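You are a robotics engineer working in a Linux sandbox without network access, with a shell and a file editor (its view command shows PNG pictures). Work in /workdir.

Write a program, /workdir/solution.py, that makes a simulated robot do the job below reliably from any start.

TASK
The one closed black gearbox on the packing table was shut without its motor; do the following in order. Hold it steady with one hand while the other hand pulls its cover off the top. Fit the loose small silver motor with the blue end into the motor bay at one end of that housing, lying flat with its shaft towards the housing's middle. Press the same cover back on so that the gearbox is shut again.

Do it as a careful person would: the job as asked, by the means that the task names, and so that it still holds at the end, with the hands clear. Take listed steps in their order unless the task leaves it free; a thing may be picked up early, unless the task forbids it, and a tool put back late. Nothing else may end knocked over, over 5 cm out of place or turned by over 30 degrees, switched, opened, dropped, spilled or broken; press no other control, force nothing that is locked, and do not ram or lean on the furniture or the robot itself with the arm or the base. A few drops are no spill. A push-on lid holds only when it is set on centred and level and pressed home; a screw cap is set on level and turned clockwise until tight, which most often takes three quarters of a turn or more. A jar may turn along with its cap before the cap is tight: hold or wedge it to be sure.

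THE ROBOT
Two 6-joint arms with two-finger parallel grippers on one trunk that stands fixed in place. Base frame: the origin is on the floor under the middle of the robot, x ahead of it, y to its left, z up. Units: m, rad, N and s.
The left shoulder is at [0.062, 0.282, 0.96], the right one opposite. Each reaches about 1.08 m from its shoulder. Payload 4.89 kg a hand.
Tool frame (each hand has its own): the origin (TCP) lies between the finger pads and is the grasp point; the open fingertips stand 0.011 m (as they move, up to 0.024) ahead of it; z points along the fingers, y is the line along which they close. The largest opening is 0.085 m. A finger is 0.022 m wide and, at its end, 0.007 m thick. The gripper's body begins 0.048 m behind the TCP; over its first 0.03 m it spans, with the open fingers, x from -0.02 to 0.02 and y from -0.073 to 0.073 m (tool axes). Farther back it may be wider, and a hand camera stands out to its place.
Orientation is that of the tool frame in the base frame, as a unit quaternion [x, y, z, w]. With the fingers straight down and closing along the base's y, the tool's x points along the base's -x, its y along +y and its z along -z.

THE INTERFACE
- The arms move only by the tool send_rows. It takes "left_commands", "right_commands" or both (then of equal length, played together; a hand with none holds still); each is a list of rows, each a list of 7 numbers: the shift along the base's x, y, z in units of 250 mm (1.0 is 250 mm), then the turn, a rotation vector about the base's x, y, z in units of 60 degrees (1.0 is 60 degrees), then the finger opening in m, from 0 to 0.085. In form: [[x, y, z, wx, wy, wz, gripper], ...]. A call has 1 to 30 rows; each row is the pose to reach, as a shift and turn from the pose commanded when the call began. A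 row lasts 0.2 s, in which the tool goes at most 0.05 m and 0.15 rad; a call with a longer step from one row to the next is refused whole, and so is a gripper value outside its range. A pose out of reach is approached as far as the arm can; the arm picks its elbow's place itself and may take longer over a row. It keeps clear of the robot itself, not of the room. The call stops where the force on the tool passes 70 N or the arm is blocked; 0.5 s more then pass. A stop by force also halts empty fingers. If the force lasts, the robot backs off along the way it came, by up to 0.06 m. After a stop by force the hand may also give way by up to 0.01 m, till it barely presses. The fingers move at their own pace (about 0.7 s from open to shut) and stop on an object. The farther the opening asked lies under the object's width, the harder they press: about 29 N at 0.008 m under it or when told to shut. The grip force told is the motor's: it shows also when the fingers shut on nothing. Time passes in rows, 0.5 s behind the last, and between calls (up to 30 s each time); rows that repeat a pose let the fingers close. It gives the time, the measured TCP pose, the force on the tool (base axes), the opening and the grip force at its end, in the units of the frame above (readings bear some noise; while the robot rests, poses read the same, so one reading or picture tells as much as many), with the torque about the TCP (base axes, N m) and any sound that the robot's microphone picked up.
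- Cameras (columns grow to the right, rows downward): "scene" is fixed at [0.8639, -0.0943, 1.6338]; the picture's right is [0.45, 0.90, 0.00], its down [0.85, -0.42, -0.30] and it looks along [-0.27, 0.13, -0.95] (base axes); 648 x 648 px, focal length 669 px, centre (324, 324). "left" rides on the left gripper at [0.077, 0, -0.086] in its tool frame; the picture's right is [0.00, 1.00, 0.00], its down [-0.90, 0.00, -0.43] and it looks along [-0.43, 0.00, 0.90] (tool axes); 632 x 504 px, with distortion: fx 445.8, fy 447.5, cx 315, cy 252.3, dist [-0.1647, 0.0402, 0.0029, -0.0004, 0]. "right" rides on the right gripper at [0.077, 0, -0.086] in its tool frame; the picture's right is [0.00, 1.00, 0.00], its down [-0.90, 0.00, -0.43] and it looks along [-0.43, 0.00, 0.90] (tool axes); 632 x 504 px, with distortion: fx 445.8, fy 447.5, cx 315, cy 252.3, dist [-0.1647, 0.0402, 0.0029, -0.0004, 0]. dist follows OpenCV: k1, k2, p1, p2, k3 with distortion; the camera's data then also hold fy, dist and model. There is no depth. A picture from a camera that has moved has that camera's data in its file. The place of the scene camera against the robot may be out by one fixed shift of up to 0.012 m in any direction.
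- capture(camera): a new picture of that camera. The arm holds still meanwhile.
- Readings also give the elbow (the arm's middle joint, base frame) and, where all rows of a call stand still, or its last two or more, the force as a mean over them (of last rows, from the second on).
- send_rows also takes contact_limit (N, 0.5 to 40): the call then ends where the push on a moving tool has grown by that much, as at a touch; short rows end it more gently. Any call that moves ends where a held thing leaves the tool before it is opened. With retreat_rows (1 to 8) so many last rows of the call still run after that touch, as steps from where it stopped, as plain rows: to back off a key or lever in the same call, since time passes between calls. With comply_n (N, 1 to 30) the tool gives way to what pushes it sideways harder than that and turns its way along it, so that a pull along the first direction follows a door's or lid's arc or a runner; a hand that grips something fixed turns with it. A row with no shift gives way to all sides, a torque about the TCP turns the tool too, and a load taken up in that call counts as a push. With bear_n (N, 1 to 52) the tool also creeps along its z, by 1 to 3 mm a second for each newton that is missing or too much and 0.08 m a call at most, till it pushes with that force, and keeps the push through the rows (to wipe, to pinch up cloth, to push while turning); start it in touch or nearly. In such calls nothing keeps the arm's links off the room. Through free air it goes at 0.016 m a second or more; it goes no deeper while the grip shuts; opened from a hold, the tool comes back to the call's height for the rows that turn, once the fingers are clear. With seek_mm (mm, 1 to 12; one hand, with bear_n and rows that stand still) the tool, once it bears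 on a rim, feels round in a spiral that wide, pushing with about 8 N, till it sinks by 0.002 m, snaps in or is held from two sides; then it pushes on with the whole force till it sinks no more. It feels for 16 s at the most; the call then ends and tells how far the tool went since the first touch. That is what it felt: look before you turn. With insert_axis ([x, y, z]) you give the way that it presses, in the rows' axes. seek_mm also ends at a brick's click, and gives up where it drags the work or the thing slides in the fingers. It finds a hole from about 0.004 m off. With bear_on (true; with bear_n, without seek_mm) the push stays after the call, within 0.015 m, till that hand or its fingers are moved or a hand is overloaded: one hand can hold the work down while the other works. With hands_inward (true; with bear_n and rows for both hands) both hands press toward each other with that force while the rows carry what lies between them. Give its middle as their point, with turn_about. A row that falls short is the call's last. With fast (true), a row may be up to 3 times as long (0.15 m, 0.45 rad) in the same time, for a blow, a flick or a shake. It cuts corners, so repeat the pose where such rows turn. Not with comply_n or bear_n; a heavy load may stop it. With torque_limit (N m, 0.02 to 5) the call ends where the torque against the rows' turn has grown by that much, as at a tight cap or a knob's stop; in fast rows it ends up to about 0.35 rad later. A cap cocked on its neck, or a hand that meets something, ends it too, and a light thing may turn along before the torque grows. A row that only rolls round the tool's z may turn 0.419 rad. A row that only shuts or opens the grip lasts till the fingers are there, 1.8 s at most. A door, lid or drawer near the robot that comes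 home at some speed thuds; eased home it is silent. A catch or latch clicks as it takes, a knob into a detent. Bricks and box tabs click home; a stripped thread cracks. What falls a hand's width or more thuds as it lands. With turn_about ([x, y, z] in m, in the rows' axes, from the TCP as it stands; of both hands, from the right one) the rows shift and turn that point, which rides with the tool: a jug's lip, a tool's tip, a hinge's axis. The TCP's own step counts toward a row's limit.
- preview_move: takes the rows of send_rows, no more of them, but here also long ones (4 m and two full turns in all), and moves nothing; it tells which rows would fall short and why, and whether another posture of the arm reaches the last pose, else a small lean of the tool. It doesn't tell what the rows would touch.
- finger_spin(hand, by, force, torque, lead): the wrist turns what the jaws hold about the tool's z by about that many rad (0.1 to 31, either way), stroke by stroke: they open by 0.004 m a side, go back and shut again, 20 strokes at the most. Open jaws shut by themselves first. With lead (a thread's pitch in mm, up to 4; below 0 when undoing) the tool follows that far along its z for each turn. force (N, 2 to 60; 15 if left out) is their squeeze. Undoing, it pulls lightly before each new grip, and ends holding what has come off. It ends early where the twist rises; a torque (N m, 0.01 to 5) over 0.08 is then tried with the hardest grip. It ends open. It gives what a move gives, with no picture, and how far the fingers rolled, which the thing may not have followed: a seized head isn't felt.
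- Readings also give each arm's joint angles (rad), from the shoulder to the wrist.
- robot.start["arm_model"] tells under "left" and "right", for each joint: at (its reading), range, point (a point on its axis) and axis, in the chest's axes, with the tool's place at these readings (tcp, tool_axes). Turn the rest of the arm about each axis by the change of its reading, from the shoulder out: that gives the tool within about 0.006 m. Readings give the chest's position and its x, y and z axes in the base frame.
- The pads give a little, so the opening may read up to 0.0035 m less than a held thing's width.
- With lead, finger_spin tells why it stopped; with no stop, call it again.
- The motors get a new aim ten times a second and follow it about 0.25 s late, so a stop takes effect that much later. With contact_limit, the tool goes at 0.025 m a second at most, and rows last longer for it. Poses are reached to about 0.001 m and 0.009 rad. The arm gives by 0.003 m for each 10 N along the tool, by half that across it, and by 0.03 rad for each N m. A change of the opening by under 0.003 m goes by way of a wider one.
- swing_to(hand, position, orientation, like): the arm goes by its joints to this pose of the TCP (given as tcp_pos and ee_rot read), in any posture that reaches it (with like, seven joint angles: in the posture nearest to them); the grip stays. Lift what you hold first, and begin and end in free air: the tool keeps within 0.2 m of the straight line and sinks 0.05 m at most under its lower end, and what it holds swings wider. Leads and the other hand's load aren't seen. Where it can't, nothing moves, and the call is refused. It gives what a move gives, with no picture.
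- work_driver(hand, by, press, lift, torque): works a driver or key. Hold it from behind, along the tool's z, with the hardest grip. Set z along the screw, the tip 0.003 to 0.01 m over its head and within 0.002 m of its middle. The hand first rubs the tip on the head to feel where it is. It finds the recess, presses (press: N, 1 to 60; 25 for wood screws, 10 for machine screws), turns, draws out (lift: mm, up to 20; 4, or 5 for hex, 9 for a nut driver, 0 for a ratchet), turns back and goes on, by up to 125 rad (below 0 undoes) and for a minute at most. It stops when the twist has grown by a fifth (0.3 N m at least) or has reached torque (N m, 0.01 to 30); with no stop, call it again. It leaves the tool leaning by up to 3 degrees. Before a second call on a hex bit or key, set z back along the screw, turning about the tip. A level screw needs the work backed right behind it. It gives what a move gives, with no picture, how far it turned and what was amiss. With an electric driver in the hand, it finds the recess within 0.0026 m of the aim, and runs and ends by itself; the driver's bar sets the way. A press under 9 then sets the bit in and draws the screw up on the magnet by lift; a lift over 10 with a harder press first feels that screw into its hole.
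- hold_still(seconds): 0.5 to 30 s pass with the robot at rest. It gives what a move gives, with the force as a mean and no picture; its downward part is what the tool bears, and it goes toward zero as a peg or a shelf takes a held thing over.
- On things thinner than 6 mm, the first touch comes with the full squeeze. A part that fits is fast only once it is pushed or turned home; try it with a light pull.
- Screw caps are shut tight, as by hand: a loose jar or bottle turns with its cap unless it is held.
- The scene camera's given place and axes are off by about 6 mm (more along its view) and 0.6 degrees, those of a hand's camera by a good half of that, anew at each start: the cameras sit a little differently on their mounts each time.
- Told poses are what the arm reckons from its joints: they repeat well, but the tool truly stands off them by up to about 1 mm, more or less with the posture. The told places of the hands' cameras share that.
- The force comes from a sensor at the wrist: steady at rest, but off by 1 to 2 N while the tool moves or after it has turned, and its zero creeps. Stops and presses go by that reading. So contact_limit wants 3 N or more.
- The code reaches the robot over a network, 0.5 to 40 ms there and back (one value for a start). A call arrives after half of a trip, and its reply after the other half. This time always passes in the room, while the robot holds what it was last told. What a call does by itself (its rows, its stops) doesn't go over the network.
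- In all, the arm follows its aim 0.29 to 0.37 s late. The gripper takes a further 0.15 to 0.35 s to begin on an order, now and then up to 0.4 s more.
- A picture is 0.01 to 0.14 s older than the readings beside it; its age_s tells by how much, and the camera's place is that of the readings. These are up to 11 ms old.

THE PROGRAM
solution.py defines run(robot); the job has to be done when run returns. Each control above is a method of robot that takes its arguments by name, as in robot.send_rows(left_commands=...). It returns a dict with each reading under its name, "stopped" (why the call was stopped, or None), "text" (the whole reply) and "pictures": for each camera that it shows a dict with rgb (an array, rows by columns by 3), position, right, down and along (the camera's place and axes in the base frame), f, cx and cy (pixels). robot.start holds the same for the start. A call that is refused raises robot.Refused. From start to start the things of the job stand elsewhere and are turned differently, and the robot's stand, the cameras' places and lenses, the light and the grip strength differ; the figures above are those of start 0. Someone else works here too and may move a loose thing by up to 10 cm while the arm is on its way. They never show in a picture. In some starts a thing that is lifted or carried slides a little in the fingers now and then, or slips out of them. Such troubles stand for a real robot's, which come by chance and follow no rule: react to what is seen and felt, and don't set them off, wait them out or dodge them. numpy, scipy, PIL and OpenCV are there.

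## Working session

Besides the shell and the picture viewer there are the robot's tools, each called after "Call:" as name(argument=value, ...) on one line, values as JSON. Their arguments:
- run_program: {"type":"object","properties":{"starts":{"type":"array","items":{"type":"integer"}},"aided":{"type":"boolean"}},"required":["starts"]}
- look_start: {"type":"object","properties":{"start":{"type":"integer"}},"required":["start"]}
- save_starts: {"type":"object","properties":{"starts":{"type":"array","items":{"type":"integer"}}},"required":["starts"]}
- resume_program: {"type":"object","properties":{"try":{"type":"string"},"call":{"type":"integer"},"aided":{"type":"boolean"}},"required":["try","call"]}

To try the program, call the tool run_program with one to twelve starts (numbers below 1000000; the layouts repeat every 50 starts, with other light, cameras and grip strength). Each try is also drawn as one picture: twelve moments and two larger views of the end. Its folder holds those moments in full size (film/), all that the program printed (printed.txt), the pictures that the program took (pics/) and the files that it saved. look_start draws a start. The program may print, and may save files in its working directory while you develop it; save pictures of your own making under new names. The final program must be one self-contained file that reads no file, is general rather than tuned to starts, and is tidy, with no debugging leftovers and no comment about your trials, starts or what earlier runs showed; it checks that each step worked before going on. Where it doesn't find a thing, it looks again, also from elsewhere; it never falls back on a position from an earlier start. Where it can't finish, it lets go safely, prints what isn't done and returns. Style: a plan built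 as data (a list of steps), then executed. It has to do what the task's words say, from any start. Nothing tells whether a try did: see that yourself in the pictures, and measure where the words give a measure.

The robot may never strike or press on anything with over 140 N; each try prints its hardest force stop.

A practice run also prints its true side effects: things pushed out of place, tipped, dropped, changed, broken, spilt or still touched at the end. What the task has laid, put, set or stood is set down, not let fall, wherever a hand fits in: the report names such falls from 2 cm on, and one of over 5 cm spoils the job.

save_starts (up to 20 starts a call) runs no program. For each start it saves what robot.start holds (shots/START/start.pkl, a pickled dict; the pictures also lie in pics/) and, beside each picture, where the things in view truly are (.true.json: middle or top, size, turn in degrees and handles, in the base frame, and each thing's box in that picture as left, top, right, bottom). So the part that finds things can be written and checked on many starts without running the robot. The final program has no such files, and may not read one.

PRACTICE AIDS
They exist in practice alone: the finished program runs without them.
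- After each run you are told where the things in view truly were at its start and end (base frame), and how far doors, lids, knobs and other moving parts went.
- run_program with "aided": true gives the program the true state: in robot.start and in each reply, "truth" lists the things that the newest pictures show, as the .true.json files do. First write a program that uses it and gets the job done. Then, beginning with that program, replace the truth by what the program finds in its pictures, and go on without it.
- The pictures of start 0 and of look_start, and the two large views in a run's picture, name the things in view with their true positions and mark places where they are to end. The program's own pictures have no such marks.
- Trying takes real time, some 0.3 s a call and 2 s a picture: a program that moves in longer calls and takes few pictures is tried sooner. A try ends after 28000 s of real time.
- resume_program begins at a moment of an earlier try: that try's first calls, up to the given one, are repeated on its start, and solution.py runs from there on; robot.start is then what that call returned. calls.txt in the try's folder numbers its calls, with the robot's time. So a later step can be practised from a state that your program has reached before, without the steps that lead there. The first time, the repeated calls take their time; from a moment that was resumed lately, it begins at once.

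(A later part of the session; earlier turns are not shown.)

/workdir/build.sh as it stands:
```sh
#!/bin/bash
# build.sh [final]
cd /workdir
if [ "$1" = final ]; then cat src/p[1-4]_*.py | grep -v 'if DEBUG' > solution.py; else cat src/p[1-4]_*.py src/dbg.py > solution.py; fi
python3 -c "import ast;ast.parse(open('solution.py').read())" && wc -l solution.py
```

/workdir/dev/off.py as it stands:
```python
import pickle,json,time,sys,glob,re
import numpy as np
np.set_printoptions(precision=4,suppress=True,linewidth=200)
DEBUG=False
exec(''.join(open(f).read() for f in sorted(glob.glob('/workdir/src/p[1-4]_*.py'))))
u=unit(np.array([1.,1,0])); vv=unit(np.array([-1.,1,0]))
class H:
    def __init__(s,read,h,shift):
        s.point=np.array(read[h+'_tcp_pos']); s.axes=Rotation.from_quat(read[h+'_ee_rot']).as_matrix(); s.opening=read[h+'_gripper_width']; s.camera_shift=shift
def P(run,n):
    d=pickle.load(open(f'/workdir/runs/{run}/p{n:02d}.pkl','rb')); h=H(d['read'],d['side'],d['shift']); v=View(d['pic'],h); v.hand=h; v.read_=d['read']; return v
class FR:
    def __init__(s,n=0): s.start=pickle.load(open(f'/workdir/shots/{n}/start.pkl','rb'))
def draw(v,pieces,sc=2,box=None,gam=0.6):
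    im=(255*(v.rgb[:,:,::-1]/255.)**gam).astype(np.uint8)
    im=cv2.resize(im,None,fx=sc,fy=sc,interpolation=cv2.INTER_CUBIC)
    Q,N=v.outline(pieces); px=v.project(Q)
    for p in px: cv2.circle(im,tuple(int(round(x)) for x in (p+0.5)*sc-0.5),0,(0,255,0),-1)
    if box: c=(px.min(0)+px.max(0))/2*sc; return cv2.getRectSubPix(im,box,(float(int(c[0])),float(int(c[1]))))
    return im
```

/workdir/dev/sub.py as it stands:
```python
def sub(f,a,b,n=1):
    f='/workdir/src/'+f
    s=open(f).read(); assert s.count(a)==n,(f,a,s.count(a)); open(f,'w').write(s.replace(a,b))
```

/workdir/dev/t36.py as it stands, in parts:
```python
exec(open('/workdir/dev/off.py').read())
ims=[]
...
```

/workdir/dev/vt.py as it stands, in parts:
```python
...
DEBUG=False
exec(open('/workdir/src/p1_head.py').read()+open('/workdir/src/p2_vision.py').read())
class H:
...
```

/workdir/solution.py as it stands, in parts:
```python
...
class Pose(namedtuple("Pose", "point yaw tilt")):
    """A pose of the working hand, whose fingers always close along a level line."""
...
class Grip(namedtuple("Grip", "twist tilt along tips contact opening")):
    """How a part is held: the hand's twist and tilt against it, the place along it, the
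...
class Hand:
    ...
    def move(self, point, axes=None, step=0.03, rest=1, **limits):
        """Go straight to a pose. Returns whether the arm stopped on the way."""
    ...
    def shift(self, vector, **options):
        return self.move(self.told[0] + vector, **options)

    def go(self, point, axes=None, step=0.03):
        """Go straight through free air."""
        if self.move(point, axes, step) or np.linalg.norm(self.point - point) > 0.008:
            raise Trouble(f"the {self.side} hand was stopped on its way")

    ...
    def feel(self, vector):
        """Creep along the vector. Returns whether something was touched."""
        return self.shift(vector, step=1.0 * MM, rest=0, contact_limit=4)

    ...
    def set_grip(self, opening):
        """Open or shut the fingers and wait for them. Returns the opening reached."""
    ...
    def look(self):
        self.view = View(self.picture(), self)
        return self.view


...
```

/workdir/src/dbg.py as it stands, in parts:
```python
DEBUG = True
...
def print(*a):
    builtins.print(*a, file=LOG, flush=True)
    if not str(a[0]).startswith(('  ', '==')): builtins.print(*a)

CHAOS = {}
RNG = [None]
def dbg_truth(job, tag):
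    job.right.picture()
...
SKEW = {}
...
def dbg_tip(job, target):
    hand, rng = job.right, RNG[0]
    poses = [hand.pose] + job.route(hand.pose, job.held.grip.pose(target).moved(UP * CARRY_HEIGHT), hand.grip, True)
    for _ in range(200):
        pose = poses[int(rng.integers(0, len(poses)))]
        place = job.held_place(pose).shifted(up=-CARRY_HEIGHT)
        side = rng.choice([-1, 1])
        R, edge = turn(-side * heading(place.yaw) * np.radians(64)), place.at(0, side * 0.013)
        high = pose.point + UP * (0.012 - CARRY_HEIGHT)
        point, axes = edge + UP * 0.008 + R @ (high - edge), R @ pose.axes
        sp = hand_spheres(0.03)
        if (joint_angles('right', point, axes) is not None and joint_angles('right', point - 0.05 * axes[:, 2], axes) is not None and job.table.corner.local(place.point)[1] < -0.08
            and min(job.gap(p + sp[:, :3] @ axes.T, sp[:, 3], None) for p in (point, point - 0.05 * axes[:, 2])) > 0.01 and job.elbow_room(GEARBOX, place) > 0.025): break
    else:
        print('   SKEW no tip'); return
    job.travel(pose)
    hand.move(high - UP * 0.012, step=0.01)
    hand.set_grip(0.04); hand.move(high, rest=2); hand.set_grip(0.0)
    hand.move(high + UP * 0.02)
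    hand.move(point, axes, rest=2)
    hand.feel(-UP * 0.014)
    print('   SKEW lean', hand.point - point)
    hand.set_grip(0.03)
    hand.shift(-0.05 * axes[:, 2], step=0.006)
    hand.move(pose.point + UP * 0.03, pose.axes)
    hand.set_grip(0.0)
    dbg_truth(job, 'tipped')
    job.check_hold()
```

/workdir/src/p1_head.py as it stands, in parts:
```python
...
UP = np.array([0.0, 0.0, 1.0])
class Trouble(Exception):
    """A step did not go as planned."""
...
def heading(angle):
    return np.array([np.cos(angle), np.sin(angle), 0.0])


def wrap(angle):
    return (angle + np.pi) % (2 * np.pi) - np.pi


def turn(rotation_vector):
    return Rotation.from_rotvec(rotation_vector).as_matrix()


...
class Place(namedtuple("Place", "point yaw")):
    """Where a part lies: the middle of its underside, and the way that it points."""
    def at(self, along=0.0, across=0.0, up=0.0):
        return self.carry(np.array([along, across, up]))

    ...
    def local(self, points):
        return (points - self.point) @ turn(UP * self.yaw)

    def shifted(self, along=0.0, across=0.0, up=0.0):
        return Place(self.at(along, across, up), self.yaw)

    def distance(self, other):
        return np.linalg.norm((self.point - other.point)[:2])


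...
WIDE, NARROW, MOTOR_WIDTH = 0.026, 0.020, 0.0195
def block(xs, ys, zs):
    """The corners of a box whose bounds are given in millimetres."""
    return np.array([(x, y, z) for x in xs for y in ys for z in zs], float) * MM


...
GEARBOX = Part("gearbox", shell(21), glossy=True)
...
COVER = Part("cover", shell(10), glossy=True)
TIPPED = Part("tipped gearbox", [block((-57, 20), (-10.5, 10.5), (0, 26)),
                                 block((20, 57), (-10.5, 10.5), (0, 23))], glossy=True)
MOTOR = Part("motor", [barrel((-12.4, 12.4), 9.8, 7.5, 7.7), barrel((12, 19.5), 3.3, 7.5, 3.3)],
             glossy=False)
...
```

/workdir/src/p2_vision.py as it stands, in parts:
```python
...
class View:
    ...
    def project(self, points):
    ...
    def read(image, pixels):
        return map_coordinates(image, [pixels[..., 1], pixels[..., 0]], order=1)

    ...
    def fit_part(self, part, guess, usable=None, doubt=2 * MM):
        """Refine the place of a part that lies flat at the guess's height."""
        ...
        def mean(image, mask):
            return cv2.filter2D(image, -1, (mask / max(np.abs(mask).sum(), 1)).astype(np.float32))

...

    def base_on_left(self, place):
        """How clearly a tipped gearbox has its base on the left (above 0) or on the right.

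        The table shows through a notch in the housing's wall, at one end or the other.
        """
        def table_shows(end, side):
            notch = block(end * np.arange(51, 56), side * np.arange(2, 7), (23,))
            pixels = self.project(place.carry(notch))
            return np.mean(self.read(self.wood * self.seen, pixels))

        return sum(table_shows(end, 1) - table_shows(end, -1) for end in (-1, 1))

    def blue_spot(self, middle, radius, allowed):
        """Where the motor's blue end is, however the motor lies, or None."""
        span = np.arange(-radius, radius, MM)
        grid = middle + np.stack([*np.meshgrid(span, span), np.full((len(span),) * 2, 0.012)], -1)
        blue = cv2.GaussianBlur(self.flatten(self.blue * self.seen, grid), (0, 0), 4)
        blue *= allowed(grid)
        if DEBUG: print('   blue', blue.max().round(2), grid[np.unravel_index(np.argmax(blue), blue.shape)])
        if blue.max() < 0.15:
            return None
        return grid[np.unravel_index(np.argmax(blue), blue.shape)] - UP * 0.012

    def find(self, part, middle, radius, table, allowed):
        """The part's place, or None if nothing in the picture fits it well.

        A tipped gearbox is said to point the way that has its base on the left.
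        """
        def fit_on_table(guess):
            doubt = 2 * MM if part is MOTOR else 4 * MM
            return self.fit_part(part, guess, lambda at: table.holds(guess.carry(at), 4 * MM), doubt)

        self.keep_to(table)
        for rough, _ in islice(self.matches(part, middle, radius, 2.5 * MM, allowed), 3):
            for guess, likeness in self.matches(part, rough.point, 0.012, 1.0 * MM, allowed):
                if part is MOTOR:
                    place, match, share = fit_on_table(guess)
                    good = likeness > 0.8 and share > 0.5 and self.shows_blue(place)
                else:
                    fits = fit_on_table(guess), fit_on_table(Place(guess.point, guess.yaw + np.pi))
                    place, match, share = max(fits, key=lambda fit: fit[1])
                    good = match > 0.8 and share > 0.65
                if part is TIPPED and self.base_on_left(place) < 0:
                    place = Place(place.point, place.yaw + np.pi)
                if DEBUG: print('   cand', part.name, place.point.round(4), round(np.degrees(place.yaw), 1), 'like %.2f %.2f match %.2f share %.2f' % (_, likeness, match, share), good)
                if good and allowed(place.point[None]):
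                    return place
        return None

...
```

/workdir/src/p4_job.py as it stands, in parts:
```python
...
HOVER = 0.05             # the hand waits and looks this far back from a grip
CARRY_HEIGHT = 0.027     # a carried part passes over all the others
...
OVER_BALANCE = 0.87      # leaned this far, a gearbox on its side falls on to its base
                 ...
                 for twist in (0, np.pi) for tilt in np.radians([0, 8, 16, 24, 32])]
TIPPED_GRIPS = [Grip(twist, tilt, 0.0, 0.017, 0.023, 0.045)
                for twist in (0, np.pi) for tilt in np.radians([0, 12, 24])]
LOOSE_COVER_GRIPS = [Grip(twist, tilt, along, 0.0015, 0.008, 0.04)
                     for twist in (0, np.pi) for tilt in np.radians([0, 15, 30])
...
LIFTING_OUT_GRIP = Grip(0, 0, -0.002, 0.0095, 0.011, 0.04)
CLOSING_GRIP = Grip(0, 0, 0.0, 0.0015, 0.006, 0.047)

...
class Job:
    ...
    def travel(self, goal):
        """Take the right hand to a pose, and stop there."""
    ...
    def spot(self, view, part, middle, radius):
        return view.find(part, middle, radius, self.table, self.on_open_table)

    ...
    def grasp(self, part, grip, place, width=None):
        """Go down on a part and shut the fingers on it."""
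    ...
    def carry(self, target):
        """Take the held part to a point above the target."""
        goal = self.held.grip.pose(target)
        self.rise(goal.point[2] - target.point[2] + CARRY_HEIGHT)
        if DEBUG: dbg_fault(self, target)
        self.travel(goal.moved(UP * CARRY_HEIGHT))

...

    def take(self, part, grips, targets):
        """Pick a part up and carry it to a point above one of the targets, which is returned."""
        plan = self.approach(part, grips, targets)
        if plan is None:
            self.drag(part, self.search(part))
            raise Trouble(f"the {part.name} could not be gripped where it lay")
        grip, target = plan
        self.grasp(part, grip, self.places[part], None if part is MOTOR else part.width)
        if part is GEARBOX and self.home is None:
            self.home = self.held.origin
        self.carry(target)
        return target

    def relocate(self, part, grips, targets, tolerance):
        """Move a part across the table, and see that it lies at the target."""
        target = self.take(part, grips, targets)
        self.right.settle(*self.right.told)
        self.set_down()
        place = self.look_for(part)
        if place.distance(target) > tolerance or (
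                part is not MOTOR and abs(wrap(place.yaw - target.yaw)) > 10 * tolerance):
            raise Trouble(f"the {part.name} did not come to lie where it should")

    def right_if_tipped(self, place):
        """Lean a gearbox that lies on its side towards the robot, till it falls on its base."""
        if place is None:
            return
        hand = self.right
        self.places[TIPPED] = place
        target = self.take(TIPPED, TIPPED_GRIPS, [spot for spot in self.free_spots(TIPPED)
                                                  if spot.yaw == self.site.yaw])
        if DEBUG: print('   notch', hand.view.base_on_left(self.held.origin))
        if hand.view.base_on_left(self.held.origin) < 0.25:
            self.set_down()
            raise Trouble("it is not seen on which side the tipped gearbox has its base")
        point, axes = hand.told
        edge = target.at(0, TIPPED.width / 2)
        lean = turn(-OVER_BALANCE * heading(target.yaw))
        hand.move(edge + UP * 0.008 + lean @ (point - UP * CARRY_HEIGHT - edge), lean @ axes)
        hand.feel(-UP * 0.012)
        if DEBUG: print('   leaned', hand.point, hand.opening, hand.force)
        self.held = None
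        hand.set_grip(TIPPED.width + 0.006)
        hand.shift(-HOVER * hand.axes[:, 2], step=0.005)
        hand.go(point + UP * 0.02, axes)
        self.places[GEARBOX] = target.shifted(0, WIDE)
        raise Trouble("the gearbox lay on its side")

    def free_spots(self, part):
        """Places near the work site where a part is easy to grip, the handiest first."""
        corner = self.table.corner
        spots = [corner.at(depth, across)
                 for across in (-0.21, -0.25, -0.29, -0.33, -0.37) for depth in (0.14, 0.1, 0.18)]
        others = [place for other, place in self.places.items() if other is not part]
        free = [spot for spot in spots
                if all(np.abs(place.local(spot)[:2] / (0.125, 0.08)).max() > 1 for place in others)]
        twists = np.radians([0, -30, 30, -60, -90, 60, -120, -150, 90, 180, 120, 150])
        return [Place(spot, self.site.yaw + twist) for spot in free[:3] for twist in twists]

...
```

View /tmp/a.png

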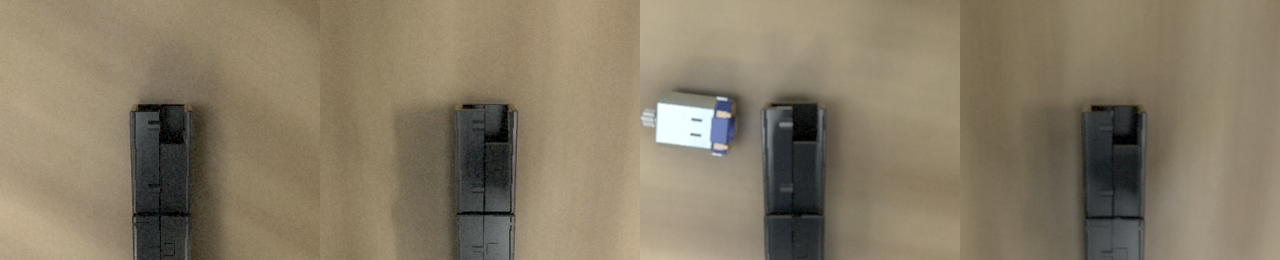

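```bash
cd /workdir && cat > /tmp/patch.py <<'EOF'
import sys,re; sys.path.insert(0,'/workdir/dev')
from sub import sub
def between(f,a,b,new):
    f='/workdir/src/'+f; s=open(f).read(); i=s.index(a); j=s.index(b,i); open(f,'w').write(s[:i]+new+s[j:])
sub('p1_head.py','''    def distance(self, other):''','''    def reversed(self):
        return Place(self.point, self.yaw + np.pi)

    def distance(self, other):''')
sub('p2_vision.py','fit_on_table(Place(guess.point, guess.yaw + np.pi))','fit_on_table(guess.reversed())')
sub('p2_vision.py','''                if part is TIPPED and self.base_on_left(place) < 0:
                    place = Place(place.point, place.yaw + np.pi)
''','''                if part is TIPPED and place.local(self.position)[0] > 0:
                    place = place.reversed()
''')
sub('p2_vision.py','''        A tipped gearbox is said to point the way that has its base on the left.
''','''        The ends of a tipped gearbox look alike; it is said to point away from the camera.
''')
between('p2_vision.py','    def base_on_left','    def blue_spot','''    def base_on_left(self, place):
        """How clearly a tipped gearbox has its base on the left (above 0) or on the right.

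        One wall of the housing is notched at its end. Seen along the gearbox, the table
        shows through the far end's upper wall or through the near end's lower wall.
        """
        def table_shows(end, side, height):
            notch = block(end * np.arange(45, 61), side * np.arange(2, 7), (height,))
            wood = self.read(self.wood * self.seen, self.project(place.carry(notch)))
            return np.clip(4 * wood - 0.6, 0, 1).mean()

        if DEBUG: print('   notch', [round(table_shows(end, side, height), 2) for end, height in ((1, 23), (-1, 4)) for side in (1, -1)])
        return sum(side * table_shows(end, side, height)
                   for end, height in ((1, 23), (-1, 4)) for side in (1, -1))

''')
J='p4_job.py'
sub(J,'''TIPPED_GRIPS = [Grip(twist, tilt, 0.0, 0.017, 0.023, 0.045)
                for twist in (0, np.pi) for tilt in np.radians([0, 12, 24])]
''','''TIPPED_GRIPS = [Grip(0, tilt, 0.0, 0.008, 0.018, 0.045) for tilt in np.radians([0, 12, 24, 32])]
''')
sub(J,'''CLOSING_GRIP = ''','''LEANING_GRIP = Grip(0, 0, 0.0, 0.017, 0.023, 0.045)
CLOSING_GRIP = ''')
sub(J,'''    def take(self, part, grips, targets):
        """Pick a part up and carry it to a point above one of the targets, which is returned."""
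''','''    def relocate(self, part, grips, targets, tolerance):
        """Move a part across the table, and see that it lies at the target."""
''')
sub(J,'''        return target

    def relocate(self, part, grips, targets, tolerance):
        """Move a part across the table, and see that it lies at the target."""
        target = self.take(part, grips, targets)
''','')
between(J,'    def right_if_tipped','    def free_spots','''    def right_if_tipped(self, sighting):
        """Lean a gearbox that lies on its side towards the robot, till it falls on its base."""
        if sighting is None:
            return
        hand = self.right
        self.places[TIPPED] = sighting
        spots = [spot for spot in self.free_spots(TIPPED) if spot.yaw == self.site.yaw]
        self.relocate(TIPPED, TIPPED_GRIPS, spots, 0.04)
        ways, signs = [self.places[TIPPED], self.places[TIPPED].reversed()], []
        for way in ways:
            self.travel(Pose(way.at(-0.058, 0, 0.1), way.yaw, 0))
            signs.append(hand.look().base_on_left(way))
        if np.ptp(signs) < 0.12:
            raise Trouble("it is not seen on which side the tipped gearbox has its base")
        self.grasp(TIPPED, LEANING_GRIP, ways[np.argmax(signs)], TIPPED.width)
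        target = Place(ways[0].point, self.site.yaw)
        self.carry(target)
        point, axes = hand.told
        edge, lean = target.at(0, TIPPED.width / 2), turn(-OVER_BALANCE * heading(target.yaw))
        hand.move(edge + UP * 0.008 + lean @ (point - UP * CARRY_HEIGHT - edge), lean @ axes)
        hand.feel(-UP * 0.012)
        if DEBUG: print('   leaned', hand.point, hand.opening, hand.force)
        self.held = None
        hand.set_grip(TIPPED.width + 0.006)
        hand.shift(-HOVER * hand.axes[:, 2], step=0.005)
        hand.go(point + UP * 0.02, axes)
        self.places[GEARBOX] = target.shifted(0, WIDE)
        raise Trouble("the gearbox lay on its side")

''')
sub('dbg.py','''        side = rng.choice([-1, 1])
''','''        side = SIDE[0] if _ < 150 else -SIDE[0]
''')
sub('dbg.py','''    job.travel(pose)
    hand.move(high''','''    SIDE[0] = -side
    print('   SKEW side', side)
    job.travel(pose)
    hand.move(high''')
sub('dbg.py','CHAOS = {}\n','CHAOS = {}\nSIDE = [1]\n')
EOF
python3 /tmp/patch.py && ./build.sh && echo "CHAOS.update(tip=2, tip_home=1)" >> solution.py; sed -n '/def relocate/,/def right_if/p' src/p4_job.py
```

```text
1584 solution.py
    def relocate(self, part, grips, targets, tolerance):
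        """Move a part across the table, and see that it lies at the target."""
        plan = self.approach(part, grips, targets)
        if plan is None:
            self.drag(part, self.search(part))
            raise Trouble(f"the {part.name} could not be gripped where it lay")
        grip, target = plan
        self.grasp(part, grip, self.places[part], None if part is MOTOR else part.width)
        if part is GEARBOX and self.home is None:
            self.home = self.held.origin
        self.carry(target)
        self.right.settle(*self.right.told)
        self.set_down()
        place = self.look_for(part)
        if place.distance(target) > tolerance or (
                part is not MOTOR and abs(wrap(place.yaw - target.yaw)) > 10 * tolerance):
            raise Trouble(f"the {part.name} did not come to lie where it should")

    def right_if_tipped(self, sighting):
```

Call:
run_program(starts=[5615,5434], aided=true)

```text
start 5615: the program ran to its end; ended at 513 s after 305 calls; force stops 0; side effects: none; picture: runs/037_start5615/film.png
truly, at the start (base frame, m): closed gearbox middle [0.711, -0.004, 0.765], turned 45.0 degrees; toy motor middle [0.604, 0.263, 0.768], turned -130.0 degrees; motor bay top [0.683, -0.031, 0.762], turned 45.0 degrees; gearbox cover middle [0.711, -0.004, 0.776], turned 45.0 degrees; top left spares cabinet drawer middle [0.896, 0.183, 1.008], slid to 0.0 (shut 0.0, open 0.125); second left spares cabinet drawer middle [0.896, 0.183, 0.935], slid to 0.0 (shut 0.0, open 0.125); third left spares cabinet drawer middle [0.896, 0.183, 0.862], slid to 0.0 (shut 0.0, open 0.125)
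truly, at the end (base frame, m): closed gearbox middle [0.709, -0.005, 0.765], turned 45.0 degrees; toy motor middle [0.682, -0.032, 0.77], turned 44.0 degrees; motor bay top [0.681, -0.033, 0.762], turned 45.0 degrees; gearbox cover middle [0.709, -0.005, 0.776], turned 44.0 degrees; second left spares cabinet drawer middle [0.896, 0.183, 0.935], slid to 0.0 (shut 0.0, open 0.125); third left spares cabinet drawer middle [0.896, 0.183, 0.862], slid to 0.0 (shut 0.0, open 0.125); top left spares cabinet drawer middle [0.896, 0.183, 1.008], slid to 0.0 (shut 0.0, open 0.125); second second spares cabinet drawer middle [0.965, 0.114, 0.935], slid to 0.0 (shut 0.0, open 0.125); third second spares cabinet drawer middle [0.965, 0.114, 0.862], slid to 0.0 (shut 0.0, open 0.125); bottom left spares cabinet drawer middle [0.896, 0.183, 0.789], slid to 0.0 (shut 0.0, open 0.125); top second spares cabinet drawer middle [0.965, 0.114, 1.008], slid to 0.0 (shut 0.0, open 0.125); bottom second spares cabinet drawer middle [0.965, 0.114, 0.789], slid to 0.0 (shut 0.0, open 0.125); second third spares cabinet drawer middle [1.033, 0.046, 0.935], slid to 0.0 (shut 0.0, open 0.125); third third spares cabinet drawer middle [1.033, 0.046, 0.862], slid to 0.0 (shut 0.0, open 0.125); top third spares cabinet drawer middle [1.033, 0.046, 1.008], slid to 0.0 (shut 0.0, open 0.125); bottom third spares cabinet drawer middle [1.033, 0.046, 0.789], slid to 0.0 (shut 0.0, open 0.125)
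truly, parts that move: top left spares cabinet drawer slides from 0 (shut) to 125 (open) mm: 0 at the start, 0 to 0 on the way, 0 at the end; second left spares cabinet drawer slides from 0 (shut) to 125 (open) mm: 0 at the start, 0 to 0 on the way, 0 at the end; third left spares cabinet drawer slides from 0 (shut) to 125 (open) mm: 0 at the start, 0 to 0 on the way, 0 at the end; bottom left spares cabinet drawer slides from 0 (shut) to 125 (open) mm: 0 at the start, 0 to 0 on the way, 0 at the end; second second spares cabinet drawer slides from 0 (shut) to 125 (open) mm: 0 at the start, 0 to 0 on the way, 0 at the end; top second spares cabinet drawer slides from 0 (shut) to 125 (open) mm: 0 at the start, 0 to 0 on the way, 0 at the end; third second spares cabinet drawer slides from 0 (shut) to 125 (open) mm: 0 at the start, 0 to 0 on the way, 0 at the end; bottom second spares cabinet drawer slides from 0 (shut) to 125 (open) mm: 0 at the start, 0 to 0 on the way, 0 at the end
Could not bring the gearbox to the holding hand: the gearbox slipped out of the fingers.
Could not bring the gearbox to the holding hand: the gearbox slipped out of the fingers.
Could not put the gearbox back: the gearbox slipped out of the fingers.
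Could not put the gearbox back: the gearbox lay on its side.
The motor is fitted and the gearbox is shut.

start 5434: the program ran to its end; ended at 630 s after 358 calls; force stops 0; side effects: none; picture: runs/037_start5434/film.png
truly, at the start (base frame, m): closed gearbox middle [0.914, -0.277, 0.765], turned 45.0 degrees; toy motor middle [0.952, -0.173, 0.768], turned 102.0 degrees; motor bay top [0.886, -0.304, 0.762], turned 45.0 degrees; top left spares cabinet drawer middle [0.896, 0.112, 1.008], slid to 0.0 (shut 0.0, open 0.125); second left spares cabinet drawer middle [0.896, 0.112, 0.935], slid to 0.0 (shut 0.0, open 0.125); third left spares cabinet drawer middle [0.896, 0.112, 0.862], slid to 0.0 (shut 0.0, open 0.125); gearbox cover middle [0.914, -0.277, 0.776], turned 45.0 degrees; top second spares cabinet drawer middle [0.965, 0.044, 1.008], slid to 0.0 (shut 0.0, open 0.125); second second spares cabinet drawer middle [0.965, 0.044, 0.935], slid to 0.0 (shut 0.0, open 0.125); bottom left spares cabinet drawer middle [0.896, 0.112, 0.789], slid to 0.0 (shut 0.0, open 0.125)
truly, at the end (base frame, m): closed gearbox middle [0.913, -0.279, 0.765], turned 45.0 degrees; toy motor middle [0.887, -0.306, 0.77], turned 46.0 degrees; motor bay top [0.886, -0.306, 0.762], turned 45.0 degrees; gearbox cover middle [0.913, -0.279, 0.776], turned 46.0 degrees; second right spares cabinet drawer middle [1.102, -0.093, 0.935], slid to 0.0 (shut 0.0, open 0.125); third right spares cabinet drawer middle [1.102, -0.093, 0.862], slid to 0.0 (shut 0.0, open 0.125); top right spares cabinet drawer middle [1.102, -0.093, 1.008], slid to 0.0 (shut 0.0, open 0.125); second third spares cabinet drawer middle [1.033, -0.025, 0.935], slid to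 0.0 (shut 0.0, open 0.125); toothed rack middle [1.005, -0.054, 0.775], turned -29.0 degrees; third third spares cabinet drawer middle [1.033, -0.025, 0.862], slid to 0.0 (shut 0.0, open 0.125); top third spares cabinet drawer middle [1.033, -0.025, 1.008], slid to 0.0 (shut 0.0, open 0.125); bottom right spares cabinet drawer middle [1.102, -0.093, 0.789], slid to 0.0 (shut 0.0, open 0.125); bottom third spares cabinet drawer middle [1.033, -0.025, 0.789], slid to 0.0 (shut 0.0, open 0.125); toothed rack middle [1.033, -0.031, 0.775], turned -52.0 degrees; second second spares cabinet drawer middle [0.965, 0.044, 0.935], slid to 0.0 (shut 0.0, open 0.125); third second spares cabinet drawer middle [0.965, 0.044, 0.862], slid to 0.0 (shut 0.0, open 0.125)
truly, parts that move: top left spares cabinet drawer slides from 0 (shut) to 125 (open) mm: 0 at the start, 0 to 0 on the way, 0 at the end; second left spares cabinet drawer slides from 0 (shut) to 125 (open) mm: 0 at the start, 0 to 0 on the way, 0 at the end; third left spares cabinet drawer slides from 0 (shut) to 125 (open) mm: 0 at the start, 0 to 0 on the way, 0 at the end; top second spares cabinet drawer slides from 0 (shut) to 125 (open) mm: 0 at the start, 0 to 0 on the way, 0 at the end; second second spares cabinet drawer slides from 0 (shut) to 125 (open) mm: 0 at the start, 0 to 0 on the way, 0 at the end; bottom left spares cabinet drawer slides from 0 (shut) to 125 (open) mm: 0 at the start, 0 to 0 on the way, 0 at the end; third second spares cabinet drawer slides from 0 (shut) to 125 (open) mm: 0 at the start, 0 to 0 on the way, 0 at the end; bottom second spares cabinet drawer slides from 0 (shut) to 125 (open) mm: 0 at the start, 0 to 0 on the way, 0 at the end
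Could not bring the gearbox to the holding hand: the gearbox slipped out of the fingers.
Could not bring the gearbox to the holding hand: the gearbox lay on its side.
Could not bring the gearbox to the holding hand: the gearbox slipped out of the fingers.
Could not put the gearbox back: the gearbox slipped out of the fingers.
Could not put the gearbox back: the tipped gearbox did not come to lie where it should.
Could not put the gearbox back: the gearbox lay on its side.
The motor is fitted and the gearbox is shut.
```

```bash
cd /workdir && grep -h "TRUTH\|SKEW side\|notch\|leaned\|tug\|grasp tip\|place tip\|^Could" runs/037_start*/log.txt | cut -c1-120 | head -70
```

```text
   SKEW side 1
   TRUTH tipped [('arbox', [0.902, -0.265, 0.773], 45.0, 90, [0.76, 0.786]), ('motor', [0.952, -0.173, 0.768], 102.0, 0,
Could not bring the gearbox to the holding hand: the gearbox slipped out of the fingers.
   place tipped gearbox [ 0.8997 -0.261   0.76  ] 45.2 err [1.2 4.5] 0.2 tilt 90 z 0.773
   grasp tipped gearbox [0.    0.    0.    0.008 0.018 0.045] 0.0207 err [ 0.      0.0003 -0.    ]
   place tipped gearbox [0.6767 0.0218 0.76  ] 135.7 err [0. 6.] 0.7 tilt 90 z 0.773
   notch [np.float32(0.36), np.float32(1.0), np.float32(0.15), np.float32(0.2)]
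   notch [np.float32(0.0), np.float32(0.0), np.float32(0.42), np.float32(0.44)]
   grasp tipped gearbox [0.    0.    0.    0.017 0.023 0.045] 0.0213 err [-0.0003 -0.0003  0.0006]
   leaned [ 0.6516 -0.0034  0.7944] 0.0213 [ 0.2 -0.7  0.7]
Could not bring the gearbox to the holding hand: the gearbox lay on its side.
   SKEW side -1
Could not bring the gearbox to the holding hand: the gearbox slipped out of the fingers.
   tug 3.8 [ 0.4  0.2 -4. ] 0.003
   SKEW side 1
   TRUTH tipped [('arbox', [0.784, -0.09, 0.773], 78.0, 90, [0.76, 0.786]), ('motor', [0.772, -0.126, 0.772], 78.0, 90, 
Could not put the gearbox back: the gearbox slipped out of the fingers.
   place tipped gearbox [ 0.7802 -0.0879  0.76  ] 78.0 err [1.3 4.1] 0.0 tilt 90 z 0.773
   grasp tipped gearbox [0.    0.    0.    0.008 0.018 0.045] 0.0213 err [0.0001 0.     0.0001]
   place tipped gearbox [0.6769 0.0225 0.76  ] 315.4 err [-0.3  4.7] -179.6 tilt 90 z 0.773
Could not put the gearbox back: the tipped gearbox did not come to lie where it should.
   place tipped gearbox [0.6788 0.0214 0.76  ] 315.3 err [-2.4  4.1] -179.7 tilt 90 z 0.773
   grasp tipped gearbox [0.    0.    0.    0.008 0.018 0.045] 0.0213 err [-0.0002  0.0003  0.0002]
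   place tipped gearbox [0.6783 0.0194 0.76  ] 135.5 err [1.3 4.8] -179.5 tilt 90 z 0.773
   notch [np.float32(0.02), np.float32(0.0), np.float32(0.3), np.float32(0.3)]
   notch [np.float32(0.38), np.float32(0.91), np.float32(0.24), np.float32(0.39)]
   grasp tipped gearbox [0.    0.    0.    0.017 0.023 0.045] 0.0213 err [-0.0006  0.0002 -0.0004]
   leaned [ 0.6541 -0.0053  0.7939] 0.0213 [-0.2 -0.3  1. ]
Could not put the gearbox back: the gearbox lay on its side.
   SKEW side 1
   TRUTH tipped [('arbox', [0.608, 0.108, 0.765], 92.0, 0, [0.76, 0.771]), ('motor', [0.673, 0.094, 0.768], 135.0, 0, [0
Could not bring the gearbox to the holding hand: the gearbox slipped out of the fingers.
   SKEW side 1
   TRUTH tipped [('arbox', [0.601, 0.136, 0.765], 99.0, 0, [0.76, 0.771]), ('motor', [0.673, 0.094, 0.768], 135.0, 0, [0
Could not bring the gearbox to the holding hand: the gearbox slipped out of the fingers.
   tug 3.8 [ 0.9 -2.5 -4. ] 0.003
   SKEW side -1
   TRUTH tipped [('arbox', [0.726, -0.018, 0.773], 45.0, 90, [0.76, 0.786]), ('motor', [0.703, -0.048, 0.772], 45.0, 89,
Could not put the gearbox back: the gearbox slipped out of the fingers.
   place tipped gearbox [ 0.728  -0.0228  0.7602] 45.1 err [-2.  -4.8] 0.1 tilt 90 z 0.773
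   grasp tipped gearbox [0.    0.    0.    0.008 0.018 0.045] 0.0213 err [-0.0003 -0.0002 -0.0001]
   place tipped gearbox [0.6728 0.0953 0.7602] 134.4 err [ 0.3 -5.7] -0.6 tilt 90 z 0.773
   notch [np.float32(0.31), np.float32(0.33), np.float32(0.13), np.float32(0.13)]
   notch [np.float32(0.19), np.float32(0.22), np.float32(0.11), np.float32(0.34)]
   grasp tipped gearbox [0.    0.    0.    0.017 0.023 0.045] 0.0213 err [-0.0003  0.     -0.0003]
   leaned [0.6478 0.0702 0.7941] 0.0213 [-0.6  0.   0.7]
Could not put the gearbox back: the gearbox lay on its side.
```

```bash
cd /workdir && grep -n "down tipped" -A9 runs/037_start5434/log.txt | cut -c1-140 | head -40; cat > dev/t36.py <<'EOF'
exec(open('/workdir/dev/off.py').read())
ims=[]
for run in sys.argv[1:]:
    log=open(f'/workdir/runs/{run}/log.txt').read().split('\n'); n=0
    for i,l in enumerate(log):
        if l.startswith('   picture'): n=int(l.split()[1])
        if l.startswith('   notch'):
            v=P(run,n); ims.append((255*(v.rgb[:,226:406,::-1]/255.)**0.6).astype(np.uint8))
cv2.imwrite('/tmp/a.png',np.hstack(ims))
EOF
python3 dev/t36.py 037_start5434 037_start5615
```

```text
53:   down tipped gearbox 0.2
54-   picture 11 131.0
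55-   cand tipped gearbox [0.6767 0.0218 0.76  ] 135.7 like 0.74 0.75 match 0.85 share 1.00 True
56-   cand motor [ 0.7057 -0.0068  0.76  ] 328.3 like 0.75 0.63 match 0.20 share 1.00 False
57-   cand motor [0.6496 0.0486 0.76  ] 148.7 like 0.65 0.57 match 0.23 share 1.00 False
58-   cand motor [0.6906 0.0081 0.76  ] 149.4 like 0.48 0.44 match 0.11 share 1.00 False
59-   other motor [ 0.9532 -0.1753  0.76  ] 100.9 err [ 1.8 -0.7] -1.1 tilt 0 z 0.768
60-   place tipped gearbox [0.6767 0.0218 0.76  ] 135.7 err [0. 6.] 0.7 tilt 90 z 0.773
61-   picture 12 134.1
62-   notch [np.float32(0.36), np.float32(1.0), np.float32(0.15), np.float32(0.2)]
--
224:   down tipped gearbox 0.1
225-   picture 37 488.3
226-   cand tipped gearbox [0.6769 0.0214 0.76  ] 135.2 like 0.75 0.76 match 0.79 share 1.00 False
227-   cand tipped gearbox [0.6633 0.0349 0.76  ] 135.2 like 0.49 0.52 match 0.65 share 1.00 False
228-   cand tipped gearbox [0.6901 0.0083 0.76  ] 495.2 like 0.47 0.57 match 0.60 share 1.00 False
229-   picture 38 495.3
230-   cand tipped gearbox [0.6769 0.0225 0.76  ] 315.4 like 0.80 0.88 match 0.99 share 1.00 True
231-   place tipped gearbox [0.6769 0.0225 0.76  ] 315.4 err [-0.3  4.7] -179.6 tilt 90 z 0.773
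232-Could not put the gearbox back: the tipped gearbox did not come to lie where it should.
233-== put the gearbox back 495.3
--
245:   down tipped gearbox 0.3
246-   picture 41 539.3
247-   cand tipped gearbox [0.6783 0.0194 0.76  ] 135.5 like 0.82 0.82 match 0.87 share 1.00 True
248-   place tipped gearbox [0.6783 0.0194 0.76  ] 135.5 err [1.3 4.8] -179.5 tilt 90 z 0.773
249-   picture 42 541.5
250-   notch [np.float32(0.02), np.float32(0.0), np.float32(0.3), np.float32(0.3)]
251-   picture 43 547.8
252-   notch [np.float32(0.38), np.float32(0.91), np.float32(0.24), np.float32(0.39)]
253-   grasp tipped gearbox [0.    0.    0.    0.017 0.023 0.045] 0.0213 err [-0.0006  0.0002 -0.0004]
254-   carry tipped gearbox
```

View /tmp/a.png

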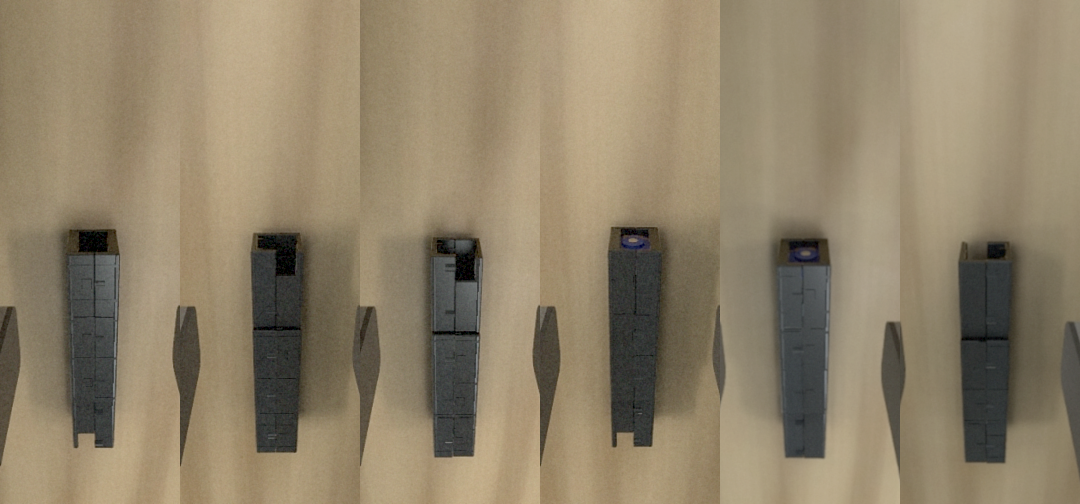

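```bash
cd /workdir && cat > dev/t37.py <<'EOF'
exec(open('/workdir/dev/off.py').read())
ims=[]
for n,g in ((11,(0.6767,0.0218,135.7)),(37,(0.6769,0.0214,135.2)),(41,(0.6783,0.0194,135.5))):
    v=P('037_start5434',n); g=Place(np.array([g[0],g[1],0.76]),np.radians(g[2]))
    for gg in (g,g.reversed()):
        p,m,s=v.fit_part(TIPPED,gg,doubt=0.004); print(n,p.point,round(m,2))
        ims.append(draw(v,[p.carry(x) for x in TIPPED.face],2,(200,800)))
cv2.imwrite('/tmp/a.png',np.hstack(ims))
EOF
python3 dev/t37.py
```

```text
11 [0.6767 0.0218 0.76  ] 0.86
11 [0.6782 0.0203 0.76  ] 0.62
37 [0.6769 0.0213 0.76  ] 0.79
37 [0.6772 0.021  0.76  ] 0.63
41 [0.6783 0.0194 0.76  ] 0.87
41 [0.6779 0.0198 0.76  ] 0.78
```

View /tmp/a.png

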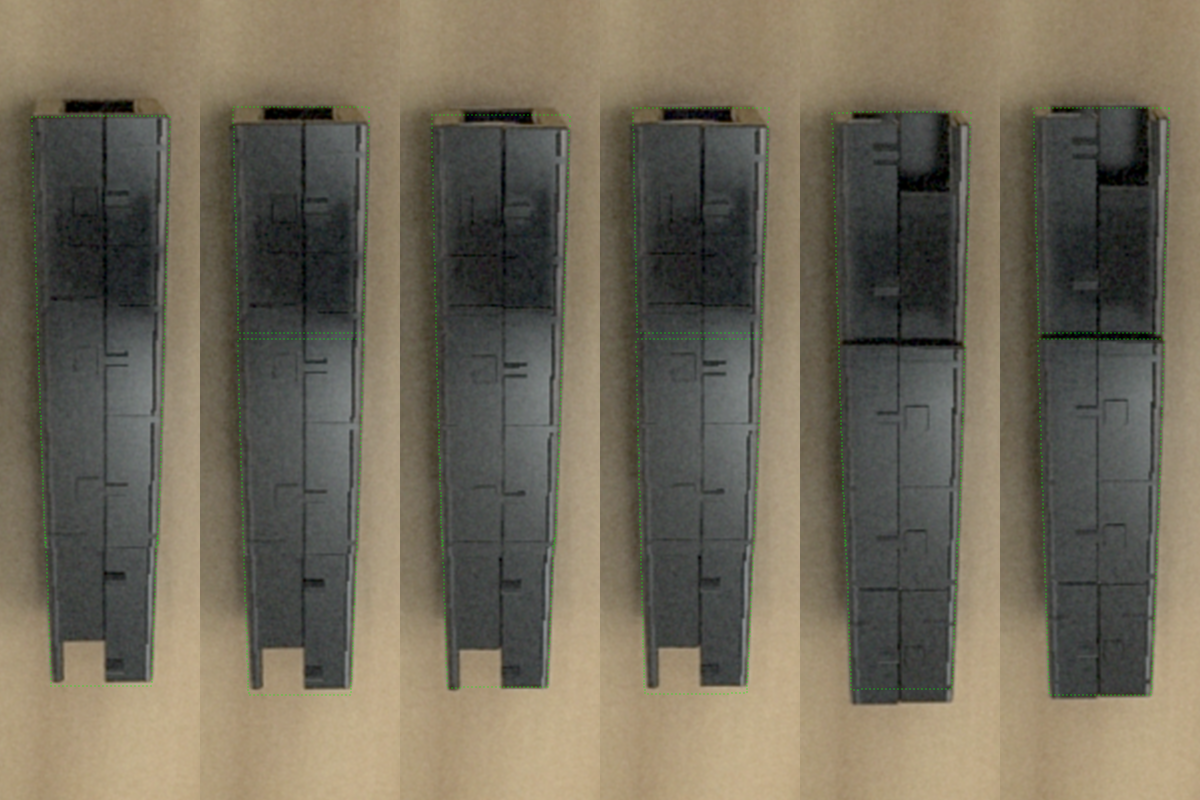

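```bash
cd /workdir && cat > /tmp/patch.py <<'EOF'
import sys,re; sys.path.insert(0,'/workdir/dev')
from sub import sub
sub('p1_head.py','block((20, 57), (-10.5, 10.5), (0, 23))','block((12, 57), (-10.5, 10.5), (0, 23))')
sub('p2_vision.py','good = match > 0.8 and share > 0.65','good = match > (0.73 if part is TIPPED else 0.8) and share > 0.65')
sub('p4_job.py','''        if place.distance(target) > tolerance or (
                part is not MOTOR and abs(wrap(place.yaw - target.yaw)) > 10 * tolerance):
''','''        if place.distance(target) > tolerance or (
                part in (GEARBOX, COVER) and abs(wrap(place.yaw - target.yaw)) > 10 * tolerance):
''')
sub('p2_vision.py','[round(table_shows(end, side, height), 2) for','[round(float(table_shows(end, side, height)), 2) for')
EOF
python3 /tmp/patch.py && python3 dev/t37.py && cat > dev/t38.py <<'EOF'
exec(open('/workdir/dev/off.py').read())
from multiprocessing import Pool
def one(a):
    run,n,pt,tag=a
    v=P(run,n); g=Place(np.array([pt[0],pt[1],0.76]),np.radians(pt[2]))
    r=[max(v.fit_part(part,gg,doubt=0.004)[1] for gg in (g,g.reversed())) for part in (GEARBOX,TIPPED)]
    return tag,round(float(np.linalg.norm(v.position-g.point)),2),r
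jobs=[]
for d in sorted(glob.glob('/workdir/runs/03[3-7]_start*')):
    n=0
    for l in open(d+'/log.txt'):
        if l.startswith('   picture'): n=int(l.split()[1])
        m=re.match(r'   cand (tipped gearbox|gearbox) \[\s*(\S+)\s+(\S+)\s.*?\] (\S+) .*True',l)
        if m: jobs.append((d.split('/')[-1],n,(float(m[2]),float(m[3]),float(m[4])),m[1]))
res=Pool(4).map(one,jobs)
for tag in ('gearbox','tipped gearbox'):
    for near in (True,False):
        r=np.array([x[2] for x in res if x[0]==tag and (x[1]<0.28)==near])
        print(tag,'near' if near else 'far',len(r),'as upright',np.percentile(r[:,0],[0,10,50,90,100]).round(2),'as tipped',np.percentile(r[:,1],[0,10,50,90,100]).round(2))
EOF
python3 dev/t38.py
```

```text
11 [0.6767 0.0218 0.76  ] 0.87
11 [0.6782 0.0203 0.76  ] 0.71
37 [0.6769 0.0213 0.76  ] 0.8
37 [0.6772 0.021  0.76  ] 0.73
41 [0.6783 0.0194 0.76  ] 0.87
41 [0.678  0.0197 0.76  ] 0.92
gearbox near 83 as upright [0.53 0.56 0.97 0.99 1.  ] as tipped [0.29 0.33 0.47 0.49 0.56]
gearbox far 14 as upright [0.   0.   0.46 0.99 0.99] as tipped [0.   0.   0.31 0.67 0.68]
tipped gearbox near 56 as upright [0.35 0.43 0.45 0.48 0.56] as tipped [0.83 0.85 0.89 0.95 0.97]
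tipped gearbox far 2 as upright [0.69 0.69 0.69 0.69 0.69] as tipped [0.96 0.96 0.97 0.98 0.98]
```

```bash
cd /workdir && ./build.sh && echo "CHAOS.update(tip=2, tip_home=1); SIDE[0] = -1" >> solution.py && tail -1 solution.py
```

```text
1584 solution.py
CHAOS.update(tip=2, tip_home=1); SIDE[0] = -1
```

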